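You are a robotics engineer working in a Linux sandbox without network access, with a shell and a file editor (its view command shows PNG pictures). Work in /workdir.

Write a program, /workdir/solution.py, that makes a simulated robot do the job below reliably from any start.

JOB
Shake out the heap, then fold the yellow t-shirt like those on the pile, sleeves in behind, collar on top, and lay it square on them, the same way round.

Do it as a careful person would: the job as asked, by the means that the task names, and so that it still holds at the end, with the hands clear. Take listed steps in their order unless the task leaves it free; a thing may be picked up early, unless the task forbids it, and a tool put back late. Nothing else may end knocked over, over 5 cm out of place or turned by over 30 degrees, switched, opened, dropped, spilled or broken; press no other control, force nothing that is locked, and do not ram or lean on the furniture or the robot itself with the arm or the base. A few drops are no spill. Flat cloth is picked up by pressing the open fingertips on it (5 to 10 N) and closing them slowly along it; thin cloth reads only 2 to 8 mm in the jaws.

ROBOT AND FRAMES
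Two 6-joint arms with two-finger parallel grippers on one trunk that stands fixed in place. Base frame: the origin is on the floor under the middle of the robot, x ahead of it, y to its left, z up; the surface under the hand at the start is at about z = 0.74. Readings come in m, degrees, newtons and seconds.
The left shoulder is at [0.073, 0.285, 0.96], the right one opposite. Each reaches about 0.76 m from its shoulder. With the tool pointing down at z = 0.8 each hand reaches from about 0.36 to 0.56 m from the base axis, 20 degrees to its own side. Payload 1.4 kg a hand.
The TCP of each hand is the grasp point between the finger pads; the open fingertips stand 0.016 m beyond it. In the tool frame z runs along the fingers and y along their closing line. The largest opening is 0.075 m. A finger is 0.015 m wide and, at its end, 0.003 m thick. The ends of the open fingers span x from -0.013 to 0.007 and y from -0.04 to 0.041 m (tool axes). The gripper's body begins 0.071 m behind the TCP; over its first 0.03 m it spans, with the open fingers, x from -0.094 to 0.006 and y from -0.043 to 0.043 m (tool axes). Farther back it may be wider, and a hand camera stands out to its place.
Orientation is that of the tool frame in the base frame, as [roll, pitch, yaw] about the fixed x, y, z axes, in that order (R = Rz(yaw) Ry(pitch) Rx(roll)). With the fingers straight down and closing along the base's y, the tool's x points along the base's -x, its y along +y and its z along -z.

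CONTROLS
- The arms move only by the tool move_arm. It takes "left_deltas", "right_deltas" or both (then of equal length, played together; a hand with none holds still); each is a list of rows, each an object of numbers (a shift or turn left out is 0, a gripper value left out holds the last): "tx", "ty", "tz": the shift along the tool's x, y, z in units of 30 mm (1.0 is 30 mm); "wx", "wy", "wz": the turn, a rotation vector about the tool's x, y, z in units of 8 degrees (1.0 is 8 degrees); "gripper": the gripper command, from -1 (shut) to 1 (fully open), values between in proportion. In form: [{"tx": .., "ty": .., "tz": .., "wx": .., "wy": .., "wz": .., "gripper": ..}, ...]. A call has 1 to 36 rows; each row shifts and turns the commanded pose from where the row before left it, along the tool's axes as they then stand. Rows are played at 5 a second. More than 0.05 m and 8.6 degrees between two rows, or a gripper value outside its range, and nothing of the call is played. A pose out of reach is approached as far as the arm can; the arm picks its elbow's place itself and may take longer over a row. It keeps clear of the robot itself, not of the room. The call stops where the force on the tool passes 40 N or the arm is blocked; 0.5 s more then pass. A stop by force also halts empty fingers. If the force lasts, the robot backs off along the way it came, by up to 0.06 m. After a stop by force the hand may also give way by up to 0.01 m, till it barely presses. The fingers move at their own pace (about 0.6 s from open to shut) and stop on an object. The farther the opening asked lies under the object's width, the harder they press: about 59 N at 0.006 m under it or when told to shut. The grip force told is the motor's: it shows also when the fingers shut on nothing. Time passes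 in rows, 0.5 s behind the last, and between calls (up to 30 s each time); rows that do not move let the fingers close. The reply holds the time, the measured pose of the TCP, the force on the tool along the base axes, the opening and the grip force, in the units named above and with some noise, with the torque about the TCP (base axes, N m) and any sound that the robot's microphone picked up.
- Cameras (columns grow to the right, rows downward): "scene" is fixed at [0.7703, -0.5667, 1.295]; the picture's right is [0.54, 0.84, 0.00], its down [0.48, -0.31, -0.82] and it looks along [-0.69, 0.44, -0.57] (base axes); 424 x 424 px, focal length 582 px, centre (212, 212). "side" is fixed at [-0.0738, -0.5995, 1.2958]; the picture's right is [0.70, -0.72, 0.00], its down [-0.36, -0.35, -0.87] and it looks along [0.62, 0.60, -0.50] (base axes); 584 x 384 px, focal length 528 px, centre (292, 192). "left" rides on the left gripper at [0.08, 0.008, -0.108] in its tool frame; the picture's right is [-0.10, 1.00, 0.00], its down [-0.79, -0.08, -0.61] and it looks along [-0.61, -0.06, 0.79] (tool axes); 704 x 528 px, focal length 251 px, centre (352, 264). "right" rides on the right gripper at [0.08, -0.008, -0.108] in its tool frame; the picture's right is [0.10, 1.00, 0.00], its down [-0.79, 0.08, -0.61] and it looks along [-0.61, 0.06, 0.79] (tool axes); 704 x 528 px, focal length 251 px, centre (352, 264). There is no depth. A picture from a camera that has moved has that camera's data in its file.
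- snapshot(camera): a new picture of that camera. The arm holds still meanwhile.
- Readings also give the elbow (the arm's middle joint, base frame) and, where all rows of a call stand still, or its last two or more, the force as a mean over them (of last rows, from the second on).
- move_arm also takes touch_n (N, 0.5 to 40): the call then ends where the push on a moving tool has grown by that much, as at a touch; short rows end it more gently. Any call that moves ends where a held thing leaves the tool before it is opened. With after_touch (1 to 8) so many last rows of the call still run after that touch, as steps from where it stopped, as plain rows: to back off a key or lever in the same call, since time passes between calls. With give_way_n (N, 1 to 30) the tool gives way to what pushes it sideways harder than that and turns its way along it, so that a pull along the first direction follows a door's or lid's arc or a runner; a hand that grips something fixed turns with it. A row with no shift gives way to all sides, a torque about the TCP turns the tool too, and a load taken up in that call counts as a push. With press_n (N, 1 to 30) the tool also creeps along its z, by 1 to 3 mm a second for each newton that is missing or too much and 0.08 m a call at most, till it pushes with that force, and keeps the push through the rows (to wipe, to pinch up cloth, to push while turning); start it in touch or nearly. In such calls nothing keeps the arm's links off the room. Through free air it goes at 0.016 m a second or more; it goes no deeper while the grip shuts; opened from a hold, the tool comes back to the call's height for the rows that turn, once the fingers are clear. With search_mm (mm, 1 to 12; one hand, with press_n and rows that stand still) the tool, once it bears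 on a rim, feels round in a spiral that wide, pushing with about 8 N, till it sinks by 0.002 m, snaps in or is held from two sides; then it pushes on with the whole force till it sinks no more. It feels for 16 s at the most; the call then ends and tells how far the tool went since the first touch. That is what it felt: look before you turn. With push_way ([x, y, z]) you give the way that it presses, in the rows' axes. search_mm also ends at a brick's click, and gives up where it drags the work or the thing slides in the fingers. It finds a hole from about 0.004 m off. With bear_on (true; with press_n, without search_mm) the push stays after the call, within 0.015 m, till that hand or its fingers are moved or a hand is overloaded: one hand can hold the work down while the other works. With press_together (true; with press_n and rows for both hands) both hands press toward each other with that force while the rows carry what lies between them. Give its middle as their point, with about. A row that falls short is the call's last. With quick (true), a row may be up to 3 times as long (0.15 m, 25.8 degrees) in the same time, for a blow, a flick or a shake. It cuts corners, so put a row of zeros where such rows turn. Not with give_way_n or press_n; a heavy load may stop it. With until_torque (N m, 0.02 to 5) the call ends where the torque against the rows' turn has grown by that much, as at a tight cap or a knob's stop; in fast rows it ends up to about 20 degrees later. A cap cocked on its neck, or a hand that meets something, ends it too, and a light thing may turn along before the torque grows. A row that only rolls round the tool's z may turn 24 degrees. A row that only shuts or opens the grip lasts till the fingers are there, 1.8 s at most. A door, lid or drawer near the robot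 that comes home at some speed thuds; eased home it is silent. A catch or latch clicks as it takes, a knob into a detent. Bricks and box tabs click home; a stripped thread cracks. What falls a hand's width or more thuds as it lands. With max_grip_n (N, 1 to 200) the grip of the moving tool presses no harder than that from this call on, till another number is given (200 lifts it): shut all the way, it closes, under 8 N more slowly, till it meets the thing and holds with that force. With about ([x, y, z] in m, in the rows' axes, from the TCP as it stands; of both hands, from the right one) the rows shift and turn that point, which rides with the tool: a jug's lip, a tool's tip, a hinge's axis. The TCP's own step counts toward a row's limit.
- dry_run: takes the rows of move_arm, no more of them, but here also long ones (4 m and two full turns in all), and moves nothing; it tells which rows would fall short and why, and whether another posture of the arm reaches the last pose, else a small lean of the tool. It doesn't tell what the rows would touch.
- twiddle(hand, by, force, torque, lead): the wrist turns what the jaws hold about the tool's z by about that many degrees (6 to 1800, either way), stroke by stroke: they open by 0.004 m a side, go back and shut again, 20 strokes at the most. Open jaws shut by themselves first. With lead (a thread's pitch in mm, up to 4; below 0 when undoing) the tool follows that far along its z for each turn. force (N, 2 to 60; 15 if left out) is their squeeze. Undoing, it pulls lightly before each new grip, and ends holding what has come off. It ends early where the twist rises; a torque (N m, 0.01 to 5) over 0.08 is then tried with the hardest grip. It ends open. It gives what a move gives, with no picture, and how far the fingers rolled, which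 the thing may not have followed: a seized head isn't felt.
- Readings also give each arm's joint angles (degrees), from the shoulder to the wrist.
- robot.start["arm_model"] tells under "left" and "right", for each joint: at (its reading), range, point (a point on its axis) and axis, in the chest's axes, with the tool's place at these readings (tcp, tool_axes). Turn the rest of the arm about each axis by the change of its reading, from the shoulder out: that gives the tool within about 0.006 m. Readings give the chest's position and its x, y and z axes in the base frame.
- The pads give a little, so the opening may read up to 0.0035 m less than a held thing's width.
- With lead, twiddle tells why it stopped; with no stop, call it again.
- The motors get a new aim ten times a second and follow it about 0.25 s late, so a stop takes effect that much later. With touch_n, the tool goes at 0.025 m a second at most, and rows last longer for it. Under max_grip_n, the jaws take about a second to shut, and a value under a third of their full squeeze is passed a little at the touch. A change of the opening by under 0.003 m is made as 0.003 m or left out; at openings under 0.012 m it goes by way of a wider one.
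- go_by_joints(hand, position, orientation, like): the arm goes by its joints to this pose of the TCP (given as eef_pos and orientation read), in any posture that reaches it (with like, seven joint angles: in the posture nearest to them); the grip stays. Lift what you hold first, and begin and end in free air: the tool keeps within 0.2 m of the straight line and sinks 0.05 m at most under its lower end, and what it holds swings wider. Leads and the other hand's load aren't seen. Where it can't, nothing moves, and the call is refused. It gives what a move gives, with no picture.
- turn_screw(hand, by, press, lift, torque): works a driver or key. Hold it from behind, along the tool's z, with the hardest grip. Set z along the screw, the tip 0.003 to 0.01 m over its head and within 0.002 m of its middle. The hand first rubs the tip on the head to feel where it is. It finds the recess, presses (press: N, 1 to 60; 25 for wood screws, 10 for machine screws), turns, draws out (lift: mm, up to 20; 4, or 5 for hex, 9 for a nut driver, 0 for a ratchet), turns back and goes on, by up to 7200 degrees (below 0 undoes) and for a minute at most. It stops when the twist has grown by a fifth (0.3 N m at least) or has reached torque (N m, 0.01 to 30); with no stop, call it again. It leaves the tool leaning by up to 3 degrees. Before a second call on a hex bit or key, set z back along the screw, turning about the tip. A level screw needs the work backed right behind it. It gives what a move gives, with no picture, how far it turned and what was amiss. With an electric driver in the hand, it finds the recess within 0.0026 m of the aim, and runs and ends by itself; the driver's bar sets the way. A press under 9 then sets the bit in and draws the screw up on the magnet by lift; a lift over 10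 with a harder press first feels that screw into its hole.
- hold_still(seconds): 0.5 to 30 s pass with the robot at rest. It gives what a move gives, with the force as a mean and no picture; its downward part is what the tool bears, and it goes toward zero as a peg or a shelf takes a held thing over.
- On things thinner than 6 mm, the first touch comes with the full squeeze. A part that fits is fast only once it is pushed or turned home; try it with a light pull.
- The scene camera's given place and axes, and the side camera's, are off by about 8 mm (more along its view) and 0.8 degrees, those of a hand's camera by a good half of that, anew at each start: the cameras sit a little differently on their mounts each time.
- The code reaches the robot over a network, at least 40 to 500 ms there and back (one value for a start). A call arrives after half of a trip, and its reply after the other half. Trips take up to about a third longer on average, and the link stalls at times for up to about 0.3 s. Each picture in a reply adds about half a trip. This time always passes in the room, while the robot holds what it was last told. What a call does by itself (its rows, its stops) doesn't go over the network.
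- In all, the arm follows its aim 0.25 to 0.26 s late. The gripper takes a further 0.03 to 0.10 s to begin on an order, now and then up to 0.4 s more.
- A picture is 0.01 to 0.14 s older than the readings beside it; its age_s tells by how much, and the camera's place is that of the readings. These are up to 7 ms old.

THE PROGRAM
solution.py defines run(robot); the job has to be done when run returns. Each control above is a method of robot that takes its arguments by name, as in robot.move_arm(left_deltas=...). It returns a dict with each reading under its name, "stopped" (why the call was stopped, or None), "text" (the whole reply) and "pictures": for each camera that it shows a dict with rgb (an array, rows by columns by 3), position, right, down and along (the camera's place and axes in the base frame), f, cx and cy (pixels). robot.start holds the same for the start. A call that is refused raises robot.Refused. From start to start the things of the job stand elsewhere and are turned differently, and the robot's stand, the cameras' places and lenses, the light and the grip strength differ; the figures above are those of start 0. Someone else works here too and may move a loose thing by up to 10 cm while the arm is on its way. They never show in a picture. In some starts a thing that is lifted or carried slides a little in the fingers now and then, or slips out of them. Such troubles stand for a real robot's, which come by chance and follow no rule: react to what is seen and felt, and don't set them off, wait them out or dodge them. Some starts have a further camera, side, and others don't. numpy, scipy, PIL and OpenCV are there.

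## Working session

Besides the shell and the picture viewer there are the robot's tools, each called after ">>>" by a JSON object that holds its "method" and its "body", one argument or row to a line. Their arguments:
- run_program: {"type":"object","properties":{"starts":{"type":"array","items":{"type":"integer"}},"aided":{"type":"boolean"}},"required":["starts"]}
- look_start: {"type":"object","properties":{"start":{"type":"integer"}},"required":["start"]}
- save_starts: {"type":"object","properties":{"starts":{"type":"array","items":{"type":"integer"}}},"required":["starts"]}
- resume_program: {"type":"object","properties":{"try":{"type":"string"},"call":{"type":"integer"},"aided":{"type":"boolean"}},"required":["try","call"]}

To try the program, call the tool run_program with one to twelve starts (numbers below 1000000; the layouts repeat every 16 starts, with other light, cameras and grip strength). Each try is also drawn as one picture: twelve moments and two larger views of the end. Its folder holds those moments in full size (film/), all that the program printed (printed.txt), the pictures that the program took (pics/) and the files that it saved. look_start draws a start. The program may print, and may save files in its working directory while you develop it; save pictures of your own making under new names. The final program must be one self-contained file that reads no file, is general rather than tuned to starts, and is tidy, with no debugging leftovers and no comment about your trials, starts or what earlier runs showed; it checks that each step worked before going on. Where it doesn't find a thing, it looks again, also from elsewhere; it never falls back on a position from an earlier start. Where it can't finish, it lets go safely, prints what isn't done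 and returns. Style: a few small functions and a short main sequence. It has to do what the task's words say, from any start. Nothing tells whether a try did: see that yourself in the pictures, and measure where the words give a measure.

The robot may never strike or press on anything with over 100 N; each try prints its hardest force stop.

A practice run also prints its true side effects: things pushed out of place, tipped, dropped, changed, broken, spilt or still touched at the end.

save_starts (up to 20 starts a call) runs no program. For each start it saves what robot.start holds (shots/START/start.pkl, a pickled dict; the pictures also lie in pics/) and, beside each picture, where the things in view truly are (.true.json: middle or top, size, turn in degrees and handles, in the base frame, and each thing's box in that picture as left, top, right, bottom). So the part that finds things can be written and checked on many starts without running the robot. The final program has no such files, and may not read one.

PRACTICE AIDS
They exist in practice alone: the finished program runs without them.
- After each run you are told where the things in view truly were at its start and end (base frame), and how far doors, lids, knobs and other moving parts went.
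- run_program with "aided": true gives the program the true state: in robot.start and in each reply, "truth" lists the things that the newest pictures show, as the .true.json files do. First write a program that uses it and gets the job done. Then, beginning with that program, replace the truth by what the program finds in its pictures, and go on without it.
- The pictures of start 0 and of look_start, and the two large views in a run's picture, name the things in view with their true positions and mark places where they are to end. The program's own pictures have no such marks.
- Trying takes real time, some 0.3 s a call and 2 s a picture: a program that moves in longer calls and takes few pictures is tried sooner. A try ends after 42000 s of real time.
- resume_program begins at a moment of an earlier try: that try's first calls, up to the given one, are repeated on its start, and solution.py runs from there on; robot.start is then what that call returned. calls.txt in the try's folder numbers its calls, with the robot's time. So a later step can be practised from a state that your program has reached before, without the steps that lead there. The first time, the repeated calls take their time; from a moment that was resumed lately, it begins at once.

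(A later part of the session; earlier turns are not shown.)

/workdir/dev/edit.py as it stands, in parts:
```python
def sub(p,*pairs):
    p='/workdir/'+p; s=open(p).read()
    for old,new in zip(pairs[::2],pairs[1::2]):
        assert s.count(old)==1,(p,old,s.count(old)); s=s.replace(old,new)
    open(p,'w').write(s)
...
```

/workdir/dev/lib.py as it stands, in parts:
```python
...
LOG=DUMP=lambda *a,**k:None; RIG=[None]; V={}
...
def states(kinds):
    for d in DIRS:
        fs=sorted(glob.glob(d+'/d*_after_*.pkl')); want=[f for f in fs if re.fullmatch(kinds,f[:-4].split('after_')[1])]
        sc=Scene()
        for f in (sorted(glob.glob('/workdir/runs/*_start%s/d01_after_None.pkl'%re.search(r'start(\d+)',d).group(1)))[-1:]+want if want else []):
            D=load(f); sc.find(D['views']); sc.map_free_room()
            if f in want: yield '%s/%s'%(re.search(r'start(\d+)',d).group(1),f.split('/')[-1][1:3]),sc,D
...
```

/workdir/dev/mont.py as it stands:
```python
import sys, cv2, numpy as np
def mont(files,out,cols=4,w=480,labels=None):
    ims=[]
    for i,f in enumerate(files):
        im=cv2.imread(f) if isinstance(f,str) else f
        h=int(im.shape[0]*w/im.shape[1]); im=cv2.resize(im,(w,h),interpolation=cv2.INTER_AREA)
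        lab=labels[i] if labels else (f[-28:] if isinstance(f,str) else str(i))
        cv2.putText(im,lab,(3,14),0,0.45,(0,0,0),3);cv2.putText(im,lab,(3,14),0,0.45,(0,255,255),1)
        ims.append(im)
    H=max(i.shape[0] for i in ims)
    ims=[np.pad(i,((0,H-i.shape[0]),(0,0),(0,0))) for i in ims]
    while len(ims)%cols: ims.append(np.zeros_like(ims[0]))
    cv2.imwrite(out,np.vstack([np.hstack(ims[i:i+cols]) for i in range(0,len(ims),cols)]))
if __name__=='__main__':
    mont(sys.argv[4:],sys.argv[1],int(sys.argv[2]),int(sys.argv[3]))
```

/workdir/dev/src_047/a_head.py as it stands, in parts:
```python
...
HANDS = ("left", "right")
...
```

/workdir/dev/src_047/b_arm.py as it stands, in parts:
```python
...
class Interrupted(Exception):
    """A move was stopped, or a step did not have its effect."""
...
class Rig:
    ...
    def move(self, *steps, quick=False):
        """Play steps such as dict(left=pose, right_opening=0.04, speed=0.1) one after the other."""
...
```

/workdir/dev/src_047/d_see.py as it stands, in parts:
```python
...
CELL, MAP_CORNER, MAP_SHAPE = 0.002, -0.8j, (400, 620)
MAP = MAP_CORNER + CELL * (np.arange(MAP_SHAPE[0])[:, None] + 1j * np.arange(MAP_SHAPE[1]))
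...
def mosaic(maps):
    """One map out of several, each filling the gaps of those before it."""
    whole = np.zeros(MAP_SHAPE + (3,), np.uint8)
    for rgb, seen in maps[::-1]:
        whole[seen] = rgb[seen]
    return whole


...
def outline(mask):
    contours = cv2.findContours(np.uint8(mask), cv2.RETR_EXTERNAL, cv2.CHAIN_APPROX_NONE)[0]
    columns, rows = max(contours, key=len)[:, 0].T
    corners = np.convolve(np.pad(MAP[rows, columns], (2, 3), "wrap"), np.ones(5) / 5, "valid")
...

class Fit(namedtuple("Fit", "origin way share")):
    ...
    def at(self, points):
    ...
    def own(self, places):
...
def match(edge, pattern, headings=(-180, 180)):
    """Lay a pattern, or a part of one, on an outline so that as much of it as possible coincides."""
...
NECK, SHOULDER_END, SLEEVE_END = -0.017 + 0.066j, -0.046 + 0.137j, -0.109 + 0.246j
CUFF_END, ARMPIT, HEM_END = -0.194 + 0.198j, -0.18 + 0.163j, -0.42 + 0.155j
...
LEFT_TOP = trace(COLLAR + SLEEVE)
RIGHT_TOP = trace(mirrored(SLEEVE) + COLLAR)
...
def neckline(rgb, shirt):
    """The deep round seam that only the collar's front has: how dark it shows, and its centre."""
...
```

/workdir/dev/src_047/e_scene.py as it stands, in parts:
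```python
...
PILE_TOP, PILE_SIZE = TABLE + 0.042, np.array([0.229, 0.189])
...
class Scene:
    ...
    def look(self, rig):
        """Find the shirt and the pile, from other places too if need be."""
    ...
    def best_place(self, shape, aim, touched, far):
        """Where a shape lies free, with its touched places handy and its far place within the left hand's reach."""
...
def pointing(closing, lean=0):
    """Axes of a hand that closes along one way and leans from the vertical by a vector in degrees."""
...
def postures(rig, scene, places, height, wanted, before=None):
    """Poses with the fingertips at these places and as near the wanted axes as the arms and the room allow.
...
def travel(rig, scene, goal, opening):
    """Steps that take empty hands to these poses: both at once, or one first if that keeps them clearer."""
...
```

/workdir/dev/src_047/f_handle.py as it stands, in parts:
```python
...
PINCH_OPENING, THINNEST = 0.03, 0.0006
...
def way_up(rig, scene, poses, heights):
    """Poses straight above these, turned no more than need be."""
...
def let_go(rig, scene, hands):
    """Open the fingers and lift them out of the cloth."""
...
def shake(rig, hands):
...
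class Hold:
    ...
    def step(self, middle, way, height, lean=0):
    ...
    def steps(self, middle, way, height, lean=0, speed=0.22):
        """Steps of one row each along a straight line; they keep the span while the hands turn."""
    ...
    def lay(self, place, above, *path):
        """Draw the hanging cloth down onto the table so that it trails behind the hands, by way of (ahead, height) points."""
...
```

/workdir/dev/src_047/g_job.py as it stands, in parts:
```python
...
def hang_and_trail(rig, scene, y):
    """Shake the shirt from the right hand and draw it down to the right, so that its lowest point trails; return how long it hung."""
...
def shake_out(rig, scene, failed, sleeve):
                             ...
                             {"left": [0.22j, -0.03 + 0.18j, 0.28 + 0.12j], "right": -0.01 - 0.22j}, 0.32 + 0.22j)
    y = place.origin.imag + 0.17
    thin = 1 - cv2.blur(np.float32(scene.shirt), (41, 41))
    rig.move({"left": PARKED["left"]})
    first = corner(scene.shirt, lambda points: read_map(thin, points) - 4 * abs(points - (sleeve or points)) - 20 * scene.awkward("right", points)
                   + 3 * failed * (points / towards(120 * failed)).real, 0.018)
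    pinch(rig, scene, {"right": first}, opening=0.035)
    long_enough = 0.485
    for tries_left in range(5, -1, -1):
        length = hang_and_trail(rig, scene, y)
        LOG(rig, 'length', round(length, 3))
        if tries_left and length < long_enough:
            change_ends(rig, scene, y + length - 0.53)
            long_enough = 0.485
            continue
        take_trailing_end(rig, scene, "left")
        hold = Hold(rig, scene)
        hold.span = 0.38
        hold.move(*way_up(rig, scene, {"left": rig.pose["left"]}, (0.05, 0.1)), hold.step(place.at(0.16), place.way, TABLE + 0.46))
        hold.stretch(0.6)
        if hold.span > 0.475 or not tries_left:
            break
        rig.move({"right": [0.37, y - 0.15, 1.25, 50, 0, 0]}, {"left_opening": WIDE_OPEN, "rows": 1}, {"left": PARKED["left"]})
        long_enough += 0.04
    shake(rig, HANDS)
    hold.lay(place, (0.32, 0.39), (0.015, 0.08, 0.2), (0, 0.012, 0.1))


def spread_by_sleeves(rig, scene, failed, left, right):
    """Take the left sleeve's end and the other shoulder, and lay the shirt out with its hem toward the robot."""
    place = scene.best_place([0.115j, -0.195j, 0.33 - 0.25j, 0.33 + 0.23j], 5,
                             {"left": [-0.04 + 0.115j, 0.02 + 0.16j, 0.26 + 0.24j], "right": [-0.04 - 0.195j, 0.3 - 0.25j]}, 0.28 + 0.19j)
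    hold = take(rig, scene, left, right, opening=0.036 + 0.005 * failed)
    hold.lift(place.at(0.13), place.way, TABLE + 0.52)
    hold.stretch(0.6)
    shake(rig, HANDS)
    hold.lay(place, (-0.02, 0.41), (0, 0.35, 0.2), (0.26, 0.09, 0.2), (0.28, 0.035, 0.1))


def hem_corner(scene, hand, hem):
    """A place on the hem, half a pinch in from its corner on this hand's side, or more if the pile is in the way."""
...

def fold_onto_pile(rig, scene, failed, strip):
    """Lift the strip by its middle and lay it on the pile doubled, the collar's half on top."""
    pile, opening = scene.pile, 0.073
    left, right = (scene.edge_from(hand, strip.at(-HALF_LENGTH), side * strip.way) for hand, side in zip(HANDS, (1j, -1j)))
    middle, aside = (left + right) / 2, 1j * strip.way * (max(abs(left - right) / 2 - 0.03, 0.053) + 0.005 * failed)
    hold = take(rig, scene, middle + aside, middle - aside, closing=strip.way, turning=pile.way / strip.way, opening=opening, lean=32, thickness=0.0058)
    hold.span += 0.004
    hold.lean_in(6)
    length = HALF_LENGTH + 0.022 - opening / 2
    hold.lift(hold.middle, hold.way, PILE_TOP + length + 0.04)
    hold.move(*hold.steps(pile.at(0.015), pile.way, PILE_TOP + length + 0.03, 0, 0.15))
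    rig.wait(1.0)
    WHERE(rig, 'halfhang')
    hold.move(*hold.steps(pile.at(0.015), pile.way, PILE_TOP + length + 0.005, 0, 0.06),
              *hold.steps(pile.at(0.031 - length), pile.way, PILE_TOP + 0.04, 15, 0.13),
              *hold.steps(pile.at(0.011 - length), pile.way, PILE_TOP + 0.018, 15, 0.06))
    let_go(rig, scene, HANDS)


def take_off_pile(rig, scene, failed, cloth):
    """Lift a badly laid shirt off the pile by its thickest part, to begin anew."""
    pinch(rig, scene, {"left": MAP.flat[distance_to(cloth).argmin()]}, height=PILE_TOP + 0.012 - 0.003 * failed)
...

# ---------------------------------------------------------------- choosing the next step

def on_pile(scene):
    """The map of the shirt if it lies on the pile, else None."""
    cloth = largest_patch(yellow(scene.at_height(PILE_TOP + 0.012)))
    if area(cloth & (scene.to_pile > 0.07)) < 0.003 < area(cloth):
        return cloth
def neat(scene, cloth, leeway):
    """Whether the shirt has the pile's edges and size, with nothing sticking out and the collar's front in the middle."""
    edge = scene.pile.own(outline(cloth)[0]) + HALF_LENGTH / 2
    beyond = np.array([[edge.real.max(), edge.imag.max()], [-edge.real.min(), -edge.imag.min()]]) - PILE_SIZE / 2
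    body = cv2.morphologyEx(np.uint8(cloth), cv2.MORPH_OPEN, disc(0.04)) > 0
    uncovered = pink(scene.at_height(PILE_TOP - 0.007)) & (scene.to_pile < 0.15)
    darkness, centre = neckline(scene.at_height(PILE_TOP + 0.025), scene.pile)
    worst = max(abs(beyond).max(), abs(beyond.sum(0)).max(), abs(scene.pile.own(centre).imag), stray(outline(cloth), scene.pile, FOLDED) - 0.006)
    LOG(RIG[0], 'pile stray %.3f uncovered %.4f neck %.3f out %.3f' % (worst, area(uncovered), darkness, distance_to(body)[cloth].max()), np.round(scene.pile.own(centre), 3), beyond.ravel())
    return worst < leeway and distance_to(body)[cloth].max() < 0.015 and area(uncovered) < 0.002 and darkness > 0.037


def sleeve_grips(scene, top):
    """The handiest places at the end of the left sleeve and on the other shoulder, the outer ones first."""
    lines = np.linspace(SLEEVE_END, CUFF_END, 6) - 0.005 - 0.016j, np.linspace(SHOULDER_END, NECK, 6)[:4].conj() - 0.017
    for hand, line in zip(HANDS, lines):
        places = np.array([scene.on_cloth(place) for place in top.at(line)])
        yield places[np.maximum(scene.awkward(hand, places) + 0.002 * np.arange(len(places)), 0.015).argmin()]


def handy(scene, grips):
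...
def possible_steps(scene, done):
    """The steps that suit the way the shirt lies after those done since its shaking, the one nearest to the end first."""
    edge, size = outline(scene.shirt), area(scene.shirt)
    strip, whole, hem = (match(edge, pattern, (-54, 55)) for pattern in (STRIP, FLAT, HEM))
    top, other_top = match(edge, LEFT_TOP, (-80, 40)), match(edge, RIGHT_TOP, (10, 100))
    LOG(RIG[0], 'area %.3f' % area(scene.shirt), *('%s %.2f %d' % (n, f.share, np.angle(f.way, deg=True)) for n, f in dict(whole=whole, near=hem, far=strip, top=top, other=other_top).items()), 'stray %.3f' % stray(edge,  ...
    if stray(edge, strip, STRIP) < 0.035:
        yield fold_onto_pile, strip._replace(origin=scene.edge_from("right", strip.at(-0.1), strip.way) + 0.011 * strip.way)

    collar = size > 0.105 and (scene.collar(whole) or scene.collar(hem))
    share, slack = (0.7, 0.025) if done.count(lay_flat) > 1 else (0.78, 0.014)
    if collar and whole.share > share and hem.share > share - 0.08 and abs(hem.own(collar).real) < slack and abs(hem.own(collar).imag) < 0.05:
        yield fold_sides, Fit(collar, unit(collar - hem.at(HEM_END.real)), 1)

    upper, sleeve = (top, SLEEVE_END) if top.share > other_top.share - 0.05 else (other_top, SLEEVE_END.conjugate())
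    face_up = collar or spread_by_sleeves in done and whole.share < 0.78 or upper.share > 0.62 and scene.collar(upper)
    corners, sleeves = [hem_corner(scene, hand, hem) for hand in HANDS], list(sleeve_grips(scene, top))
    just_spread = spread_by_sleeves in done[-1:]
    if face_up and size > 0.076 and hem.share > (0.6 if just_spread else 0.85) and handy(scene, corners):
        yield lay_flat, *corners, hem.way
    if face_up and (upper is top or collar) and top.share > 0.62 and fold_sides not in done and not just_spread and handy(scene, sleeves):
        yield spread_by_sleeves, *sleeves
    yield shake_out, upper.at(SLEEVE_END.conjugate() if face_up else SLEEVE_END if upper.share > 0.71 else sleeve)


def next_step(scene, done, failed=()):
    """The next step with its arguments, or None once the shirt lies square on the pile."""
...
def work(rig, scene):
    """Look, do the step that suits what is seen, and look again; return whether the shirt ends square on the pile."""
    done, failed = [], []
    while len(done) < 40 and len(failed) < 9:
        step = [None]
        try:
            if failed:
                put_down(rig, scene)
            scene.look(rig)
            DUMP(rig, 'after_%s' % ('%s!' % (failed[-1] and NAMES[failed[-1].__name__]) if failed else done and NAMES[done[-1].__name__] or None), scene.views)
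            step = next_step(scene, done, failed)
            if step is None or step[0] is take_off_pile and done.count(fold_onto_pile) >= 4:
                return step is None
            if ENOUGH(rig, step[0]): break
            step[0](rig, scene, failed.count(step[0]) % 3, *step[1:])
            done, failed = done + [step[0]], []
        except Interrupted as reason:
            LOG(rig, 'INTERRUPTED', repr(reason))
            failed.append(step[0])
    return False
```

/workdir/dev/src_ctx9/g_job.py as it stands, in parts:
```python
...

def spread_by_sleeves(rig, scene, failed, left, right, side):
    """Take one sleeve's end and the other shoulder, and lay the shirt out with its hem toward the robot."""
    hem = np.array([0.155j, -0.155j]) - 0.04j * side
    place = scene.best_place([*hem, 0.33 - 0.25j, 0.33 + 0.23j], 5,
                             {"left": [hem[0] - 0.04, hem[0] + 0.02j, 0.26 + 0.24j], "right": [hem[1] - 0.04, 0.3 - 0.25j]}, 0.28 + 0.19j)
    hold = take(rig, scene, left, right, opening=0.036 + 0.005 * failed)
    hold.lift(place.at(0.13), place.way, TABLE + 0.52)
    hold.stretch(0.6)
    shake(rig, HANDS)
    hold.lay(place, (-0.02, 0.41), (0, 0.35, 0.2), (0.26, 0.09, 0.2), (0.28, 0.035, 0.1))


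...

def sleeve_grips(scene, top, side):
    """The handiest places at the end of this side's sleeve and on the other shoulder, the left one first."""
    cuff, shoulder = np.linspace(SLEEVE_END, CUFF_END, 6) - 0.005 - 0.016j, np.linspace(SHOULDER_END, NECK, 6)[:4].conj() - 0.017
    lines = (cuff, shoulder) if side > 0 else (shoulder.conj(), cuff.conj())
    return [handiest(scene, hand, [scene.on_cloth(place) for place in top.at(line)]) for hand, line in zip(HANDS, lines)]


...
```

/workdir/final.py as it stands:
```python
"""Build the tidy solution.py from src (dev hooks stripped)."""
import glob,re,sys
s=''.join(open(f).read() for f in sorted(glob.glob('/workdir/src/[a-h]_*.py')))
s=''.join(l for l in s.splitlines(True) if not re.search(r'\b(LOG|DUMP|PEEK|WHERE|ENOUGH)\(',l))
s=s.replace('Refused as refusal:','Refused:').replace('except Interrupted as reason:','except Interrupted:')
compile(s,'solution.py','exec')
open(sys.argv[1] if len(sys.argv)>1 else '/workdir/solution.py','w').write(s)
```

View /workdir/dev/m1.png

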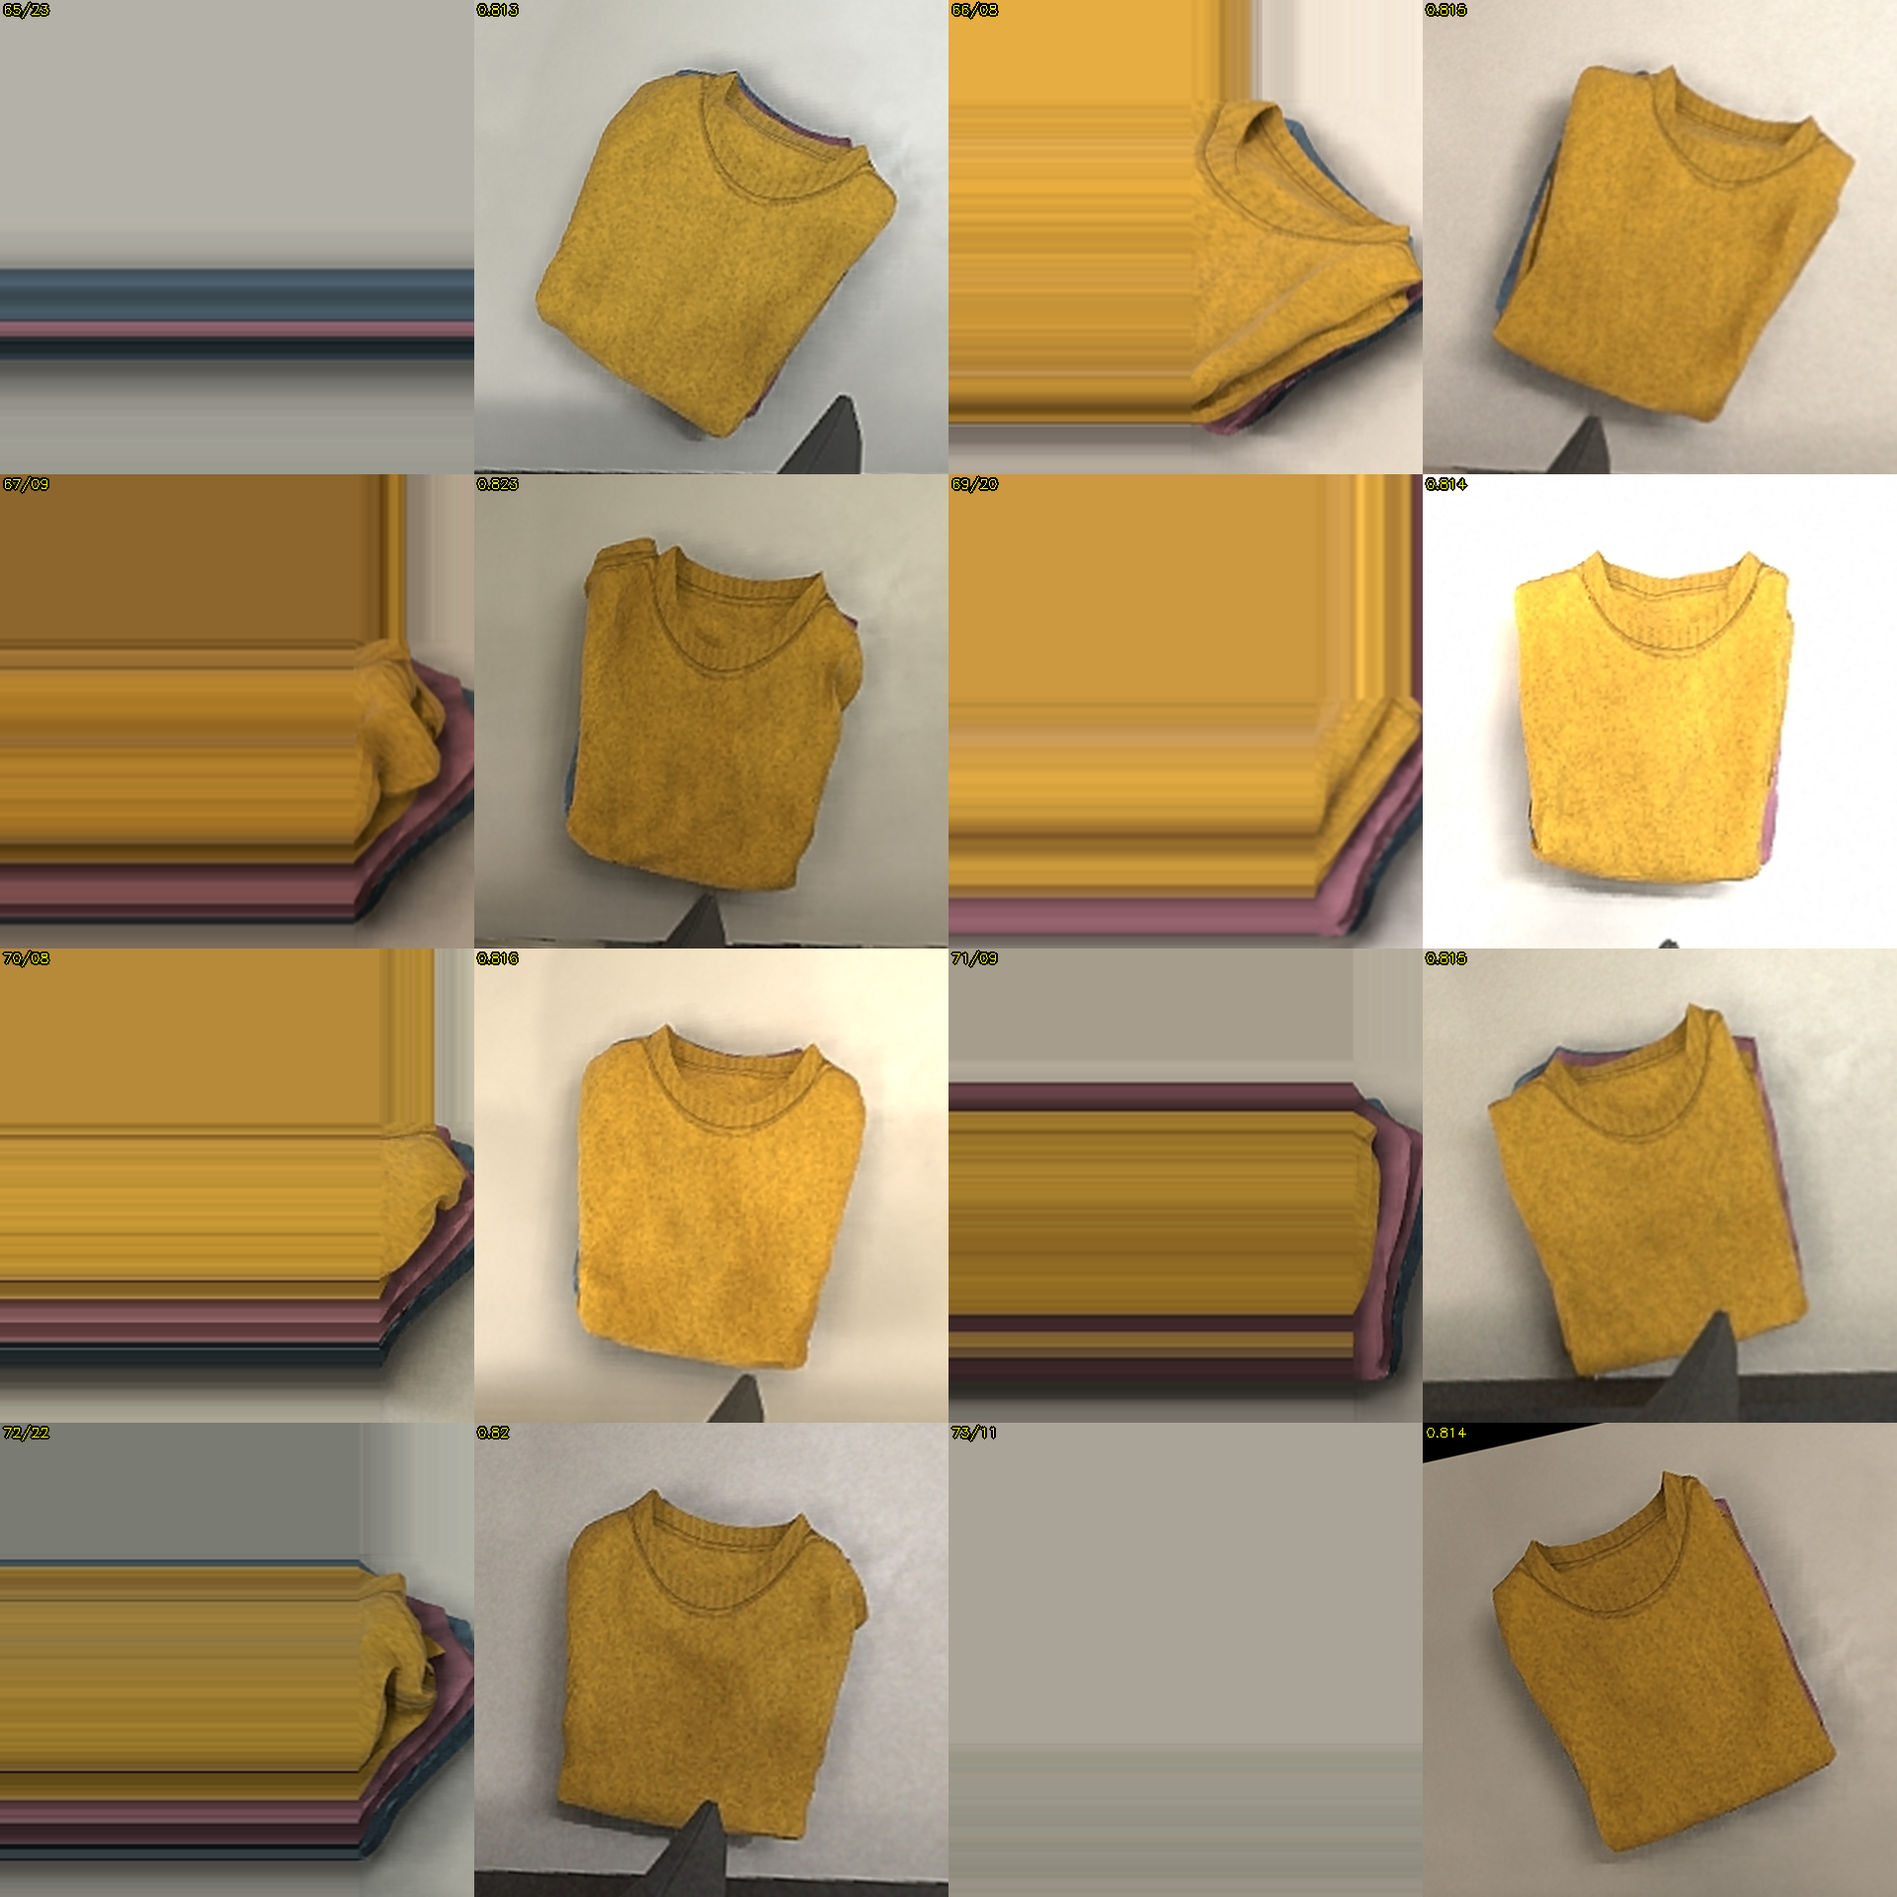

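```bash
cd /workdir
cat > /tmp/e.py <<'E'
exec(open('dev/edit.py').read())
g='src/g_job.py'
sub(g,'''    for tries_left in range(5, -1, -1):
        length = hang_and_trail(rig, scene, y)
        LOG(rig, 'length', round(length, 3))
        if tries_left and length < long_enough:
''','''    for tries in range(10):
        length = hang_and_trail(rig, scene, y)
        LOG(rig, 'length', round(length, 3))
        if length < (long_enough if tries < 5 else 0.47):
''',
'''        if hold.span > 0.475 or not tries_left:
            break
''','''        if hold.span > (0.475 if tries < 5 else 0.46):
            shake(rig, HANDS)
            return hold.lay(place, (0.32, 0.39), (0.015, 0.08, 0.2), (0, 0.012, 0.1))
''',
'''        long_enough += 0.04
    shake(rig, HANDS)
    hold.lay(place, (0.32, 0.39), (0.015, 0.08, 0.2), (0, 0.012, 0.1))
''','''        long_enough += 0.04
    raise Interrupted("the shirt does not shake out")
''',
'''def spread_by_sleeves(rig, scene, failed, left, right):
    """Take the left sleeve's end and the other shoulder, and lay the shirt out with its hem toward the robot."""
    place = scene.best_place([0.115j, -0.195j, 0.33 - 0.25j, 0.33 + 0.23j], 5,
                             {"left": [-0.04 + 0.115j, 0.02 + 0.16j, 0.26 + 0.24j], "right": [-0.04 - 0.195j, 0.3 - 0.25j]}, 0.28 + 0.19j)
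''','''def spread_by_sleeves(rig, scene, failed, left, right, side):
    """Take this side's sleeve and the other shoulder, and lay the shirt out with its hem toward the robot."""
    hem = np.array([0.155j, -0.155j]) - 0.04j * side
    place = scene.best_place([*hem, 0.33 - 0.25j, 0.33 + 0.23j], 5,
                             {"left": [hem[0] - 0.04, 0.02 + 0.16j, 0.26 + 0.24j], "right": [hem[1] - 0.04, 0.3 - 0.25j]}, 0.28 + 0.19j)
''',
'''def fold_onto_pile(rig, scene, failed, strip):''','''def pat_down(rig, scene):
    """Press the shirt on the pile lightly along both its sides."""
    for along, across in itertools.product((-0.17, -0.1, -0.06), (0.055j, -0.055j)):
        pose = postures(rig, scene, {"left": scene.pile.at(along + across)}, PILE_TOP + 0.008, {"left": pointing(1j * scene.pile.way)})
        above, = way_up(rig, scene, pose, (0.06,))
        rig.move(*travel(rig, scene, above, PINCH_OPENING), {**pose, "speed": 0.1}, {"rows": 3})
        rig.move(above)


def fold_onto_pile(rig, scene, failed, strip):''',
'''              *hold.steps(pile.at(0.011 - length), pile.way, PILE_TOP + 0.018, 15, 0.06))
    let_go(rig, scene, HANDS)
''','''              *hold.steps(pile.at(0.011 - length), pile.way, PILE_TOP + 0.018, 15, 0.06))
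    let_go(rig, scene, HANDS)
    scene.look(rig)
    if on_pile(scene) is not None:
        pat_down(rig, scene)
''',
'''abs(scene.pile.own(centre).imag), stray''','''off_middle, stray''',
'''    worst = max(''','''    off_middle = abs(scene.pile.own(centre).imag - scene.pile.own(MAP[cloth].mean()).imag)
    worst = max(''',
'''def sleeve_grips(scene, top):
    """The handiest places at the end of the left sleeve and on the other shoulder, the outer ones first."""
    lines = np.linspace(SLEEVE_END, CUFF_END, 6) - 0.005 - 0.016j, np.linspace(SHOULDER_END, NECK, 6)[:4].conj() - 0.017
    for hand, line in zip(HANDS, lines):
''','''def sleeve_grips(scene, top, side):
    """The handiest places at the end of this side's sleeve and on the other shoulder, the outer ones first."""
    cuff, shoulder = np.linspace(SLEEVE_END, CUFF_END, 6) - 0.005 - 0.016j, np.linspace(SHOULDER_END, NECK, 6)[:4] - 0.017
    for hand, line in zip(HANDS, (cuff, shoulder.conj()) if side > 0 else (shoulder, cuff.conj())):
''',
'''    corners, sleeves = [hem_corner(scene, hand, hem) for hand in HANDS], list(sleeve_grips(scene, top))
    just_spread = spread_by_sleeves in done[-1:]
''','''    corners, just_spread = [hem_corner(scene, hand, hem) for hand in HANDS], spread_by_sleeves in done[-1:]
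''',
'''    if face_up and (upper is top or collar) and top.share > 0.62 and fold_sides not in done and not just_spread and handy(scene, sleeves):
        yield spread_by_sleeves, *sleeves
''','''    shoulders, side, share = (top, 1, 0.62) if upper is top or collar else (other_top, -1, 0.72)
    sleeves = list(sleeve_grips(scene, shoulders, side))
    if face_up and shoulders.share > share and fold_sides not in done and not just_spread and handy(scene, sleeves):
        yield spread_by_sleeves, *sleeves, side
''')
E
python3 /tmp/e.py; cd dev; python3 t3.py 046 047; cat neat.py
```

```text
fold_sides fold_onto_pile 18 52/06 53/21 54/06 55/07 56/18 60/09 63/06 64/10 65/21 66/06 67/07 69/18 70/06 71/07 72/20 73/09 74/15 75/06
lay_flat fold_sides 19 52/05 53/19 53/20 54/05 55/06 56/17 60/08 63/05 64/09 65/20 66/05 67/06 69/17 70/05 71/06 72/19 73/08 74/14 75/05
lay_flat lay_flat 1 64/08
lay_flat shake_out 1 74/26=s9
lay_flat spread_by_sleeves 7 58/12 58/13 58/14 62/06 62/07 65/18 69/15
shake_out shake_out 30 53/09=h13 53/11=h11 56/08=h2 56/13=s0 57/12=h10 57/19=h9 58/07=s1 59/07=H1 59/10=s2 59/13=s0 59/15=H1 61/05=h1 61/16=s0 63/09=s2 63/12=h2 63/14=H2 64/04=s0 64/17=h0 64/21=s1 64/23=S1 65/08=h2 68/08=h1 68/28=s4 68/35=H6 69/11=s1 72/04=h4 72/08=h1 72/15=s0 74/05=s1 74/19=H0
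shake_out spread_by_sleeves 29 52/03 53/17 54/03 55/04 56/15 57/05 58/10 60/06 61/07 61/13 62/04 62/14 62/19 63/03 64/06 65/10 65/16 66/03 67/04 69/08 69/13 70/03 71/04 72/10 72/17 73/06 74/12 74/23 75/03
spread_by_sleeves lay_flat 23 52/04 53/18 54/04 55/05 56/16 58/11 60/07 62/05 63/04 64/07 65/17 65/19 66/04 67/05 69/14 69/16 70/04 71/05 72/18 73/07 74/13 74/25 75/04
spread_by_sleeves shake_out 1 58/15=s7
from lib import *
for name,sc,D in states('pile'):
    c=on_pile(sc); t=D['truth']
    if c is None: print(name,'not on pile'); continue
    o=sc.pile.own(outline(c)[0])+HALF_LENGTH/2; dk,ce=neckline(sc.at_height(PILE_TOP+.025),sc.pile); ce=sc.pile.own(ce)
    body=cv2.morphologyEx(np.uint8(c),cv2.MORPH_OPEN,disc(.06))>0; out=distance_to(body)[c].max()
    unc=area(pink(sc.at_height(PILE_TOP-.007))&(sc.to_pile<.15))
    print(name,'far %d near %d left %d right %d  L %d W %d fill %.2f out %d stray %d neck %d (%d,%d) pink %d'%(*(1e3*np.array([o.real.max(),-o.real.min(),o.imag.max(),-o.imag.min(),np.ptp(o.real),np.ptp(o.imag)])),area(c)/np.ptp(o.real)/np.ptp(o.imag),out*1e3,1e3*stray(outline(c),sc.pile,FOLDED),dk*1e3,ce.real*1e3,ce.imag*1e3,unc*1e4),t and {k:t[k] for k in t if k in('size','yaw','top_z','lies_open')})
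```

```bash
cd /workdir/dev; cat > t5.py <<'E'
from lib import *
ims=[];labs=[]; COL=[(255,0,0),(255,200,0),(0,0,255),(255,0,255)]
for name,sc,D in states('shake'):
    st=next_step(sc,[shake_out])
    if st[0] is spread_by_sleeves and st[3]>0: continue
    e=outline(sc.shirt); a,b=match(e, LEFT_TOP, (-80, 40)), match(e, RIGHT_TOP, (10, 100)); u=a if a.share>b.share-.05 else b
    im=mosaic(sc.maps)[...,::-1].copy()
    for p,c in zip(D['truth']['own_corners'],COL): q=(complex(*p[:2])-MAP_CORNER)/CELL; cv2.circle(im,(int(q.imag),int(q.real)),3,c,-1)
    for p in st[1:3]: q=(p-MAP_CORNER)/CELL; cv2.circle(im,(int(q.imag),int(q.real)),7,(0,0,0),2)
    ims.append(im[60:340,80:420][::-1,::-1].copy()); labs.append('%s %s %.2f %.2f n%d'%(name,st[0].__name__[:3],a.share,b.share,1e3*np.mean([neckline(r,u)[0] for r,_ in sc.maps])))
mont(ims,'m1.png',7,275,labs)
E
python3 t5.py 046 047; python3 neat.py 047 | cut -c1-120
```

```text
64/11 far 109 near 114 left 86 right 105  L 224 W 192 fill 0.89 out 10 stray 18 neck 70 (-1,-22) pink 0 {'top_z': 0.822,
65/22 far 101 near 119 left 98 right 97  L 220 W 195 fill 0.83 out 8 stray 12 neck 89 (-15,-2) pink 1 {'top_z': 0.821, '
66/07 far 106 near 114 left 86 right 105  L 220 W 192 fill 0.86 out 8 stray 19 neck 73 (-1,-16) pink 0 {'top_z': 0.824, 
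67/08 far 104 near 110 left 99 right 94  L 215 W 194 fill 0.85 out 8 stray 13 neck 83 (-30,3) pink 0 {'top_z': 0.832, 'l
69/19 far 105 near 112 left 100 right 84  L 217 W 184 fill 0.86 out 10 stray 14 neck 89 (-11,-2) pink 1 {'top_z': 0.817,
70/07 far 102 near 117 left 97 right 97  L 219 W 195 fill 0.85 out 8 stray 11 neck 86 (-5,-2) pink 0 {'top_z': 0.82, 'li
71/08 far 110 near 114 left 100 right 81  L 225 W 181 fill 0.85 out 12 stray 14 neck 77 (-23,1) pink 1 {'top_z': 0.82, '
72/21 far 105 near 112 left 105 right 100  L 218 W 205 fill 0.83 out 10 stray 18 neck 97 (-30,9) pink 0 {'top_z': 0.825,
73/10 far 113 near 115 left 90 right 84  L 229 W 174 fill 0.89 out 14 stray 14 neck 112 (-14,-2) pink 0 {'top_z': 0.821,
74/16 far 105 near 111 left 95 right 103  L 216 W 198 fill 0.88 out 10 stray 17 neck 81 (-16,-22) pink 0 {'top_z': 0.823
75/07 far 112 near 110 left 94 right 89  L 222 W 184 fill 0.86 out 12 stray 18 neck 81 (-2,-14) pink 0 {'top_z': 0.82, '
```

View /workdir/dev/m1.png

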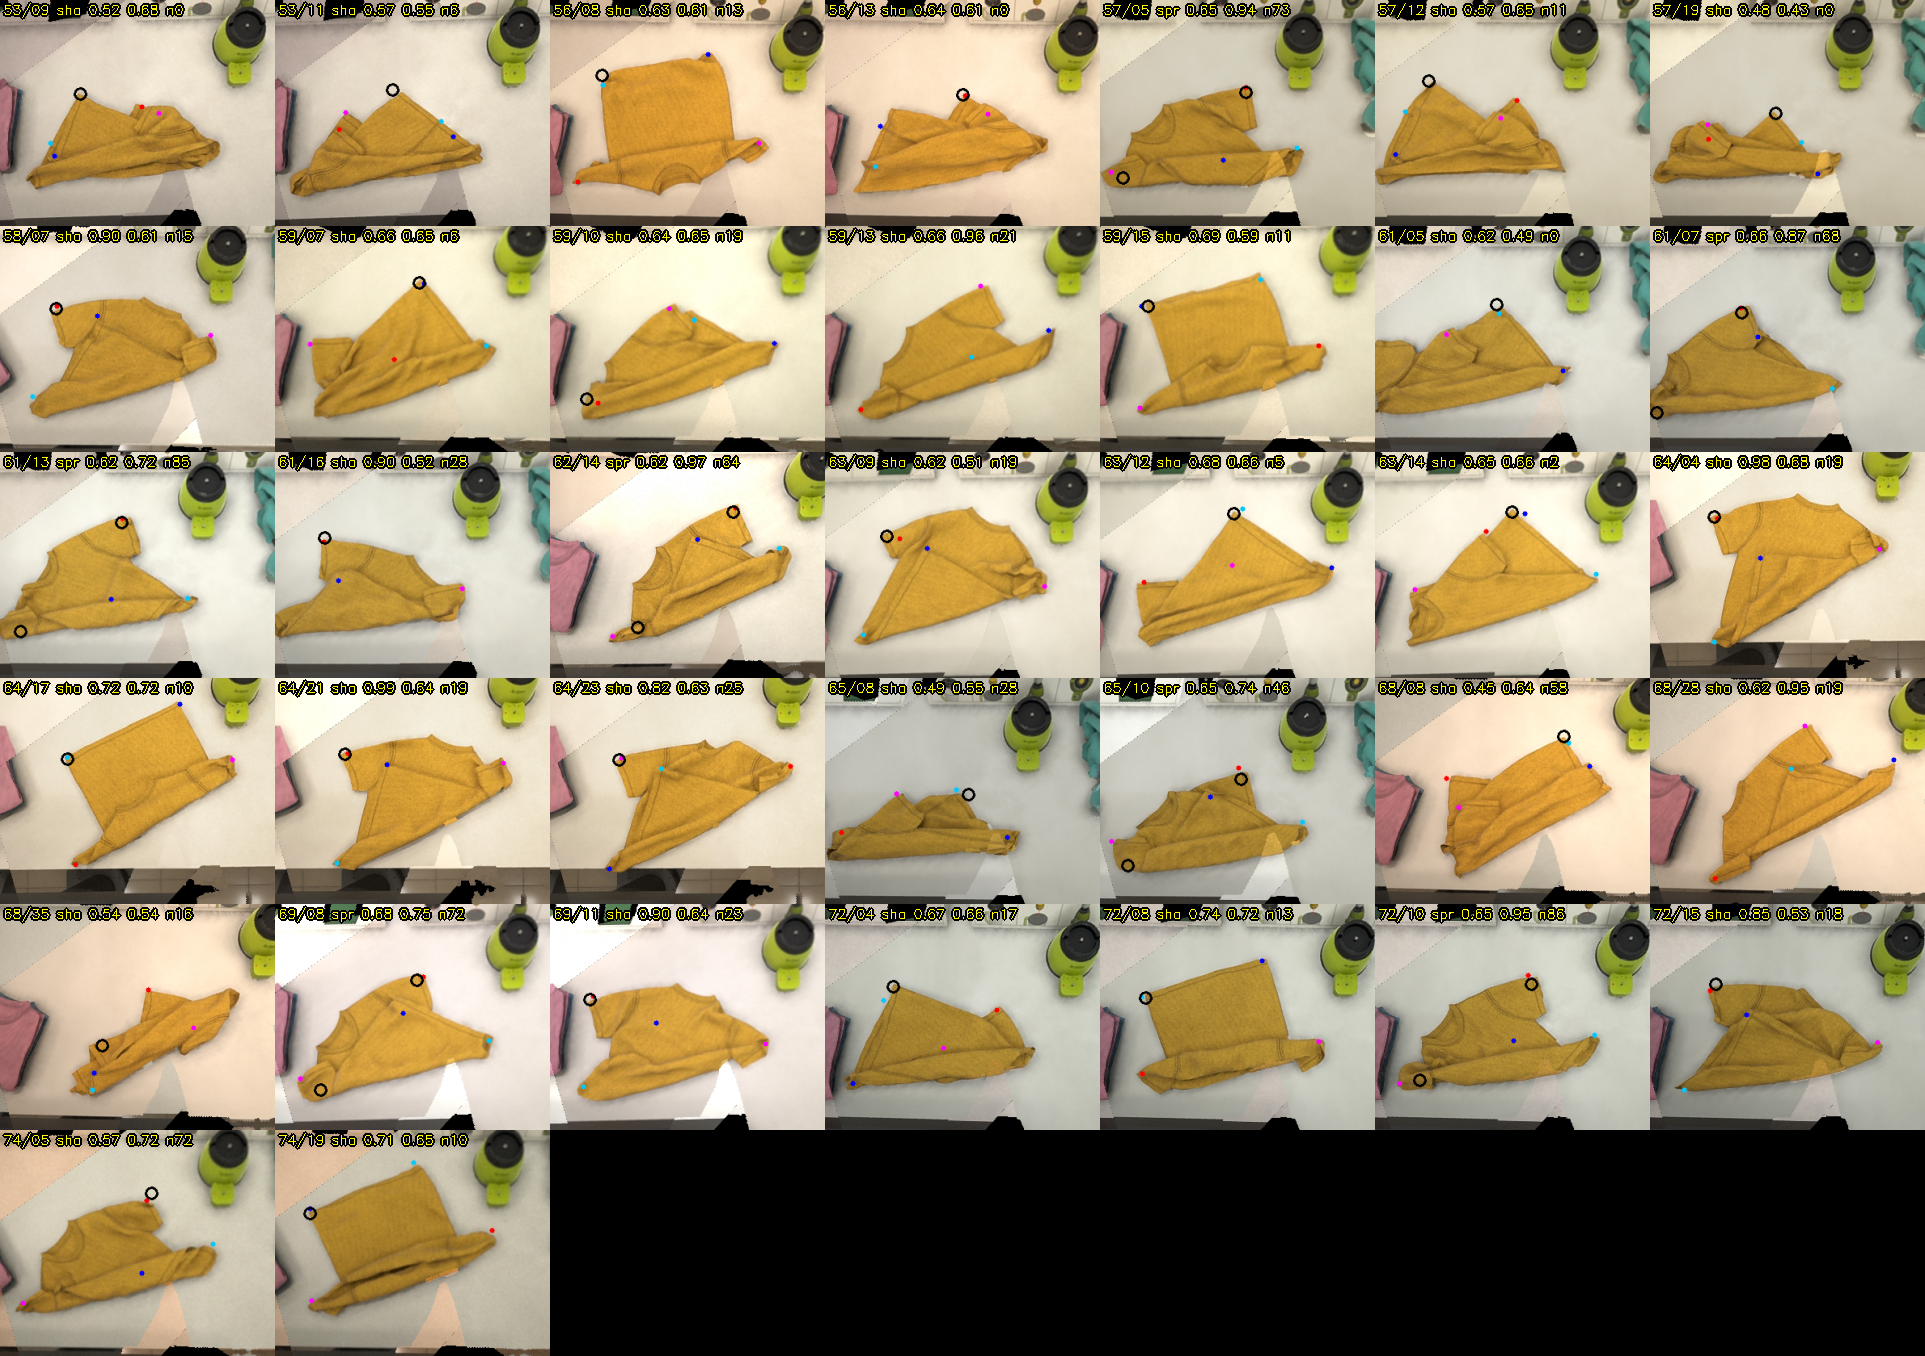

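```bash
cd /workdir; cat > /tmp/e.py <<'E'
exec(open('dev/edit.py').read())
g='src/g_job.py'
sub(g,'(other_top, -1, 0.72)','(other_top, -1, 0.7)',
'''    while len(done) < 40 and len(failed) < 9:''','''    while len(failed) < 9:''',
'''            if step is None or step[0] is take_off_pile and done.count(fold_onto_pile) >= 4:
''','''            if step is None or rig.reading["t"] > LAST_BEGINNING.get(step[0], 3000):
''',
'''# ---------------------------------------------------------------- choosing the next step

''','''# ---------------------------------------------------------------- choosing the next step

LAST_BEGINNING = {take_off_pile: 1900, shake_out: 2600}   # seconds after which the work is not begun anew


''')
E
python3 /tmp/e.py; ./mk.sh exp10; f(){ ls runs/04[67]_start$1/d$2_after*.pkl; }; python3 dev/dry2.py $(f 57 05) $(f 61 07) $(f 61 13) $(f 62 14) $(f 65 10) $(f 69 08) $(f 72 10) $(f 74 05) $(ls runs/047*/d*_after_sides.pkl) | sed 's/area.*stray [0-9.]*//; s/neckline \[[^]]*\]//g' | cut -c1-260
```

```text
046 57/d05 sleeves   cost 0.064  
046 61/d07 sleeves   cost 0.031  
046 61/d13 sleeves   cost 0.031  
046 62/d14 sleeves   cost 0.041  
047 65/d10 sleeves   cost 0.060  
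047 69/d08 sleeves   cost 0.051  
047 72/d10 sleeves   cost 0.035  
047 74/d05 sleeves   cost 0.042  
047 64/d10 pile    
047 65/d21 pile    
047 66/d06 pile    
047 67/d07 pile    
047 69/d18 pile    
047 70/d06 pile    
047 71/d07 pile    
047 72/d20 pile    
047 73/d09 pile    
047 74/d15 pile    
047 75/d06 pile    
```

```bash
cd /workdir; sed 's/^    step=next_step(scene,last); name=.*/    step=(lambda r,s,f:(pat_down(r,s),s.look(r)),); name="pat"/' dev/dry2.py > dev/dry3.py; python3 dev/dry3.py $(ls runs/046_start6[0-3]/d01_after*.pkl runs/047*/d01_after*.pkl) | cut -c1-220; python3 final.py /tmp/x.py; sed -n '/the steps of the job/,$p' /tmp/x.py | awk 'length>140' | wc -l; grep -nE "LOG|DUMP|RIG|V\.get|PEEK" /tmp/x.py
```

```text
046 60/d01 pat   
046 61/d01 pat   
046 62/d01 pat   
046 63/d01 pat   
047 64/d01 pat   
047 65/d01 pat   
047 66/d01 pat   
047 67/d01 pat   
047 68/d01 pat   
047 69/d01 pat   
047 70/d01 pat   
047 71/d01 pat   
047 72/d01 pat   
047 73/d01 pat   
047 74/d01 pat   
047 75/d01 pat   
6
450:RIGHT_TOP = trace(mirrored(SLEEVE) + COLLAR)
1063:    top, other_top = match(edge, LEFT_TOP, (-80, 40)), match(edge, RIGHT_TOP, (10, 100))
```

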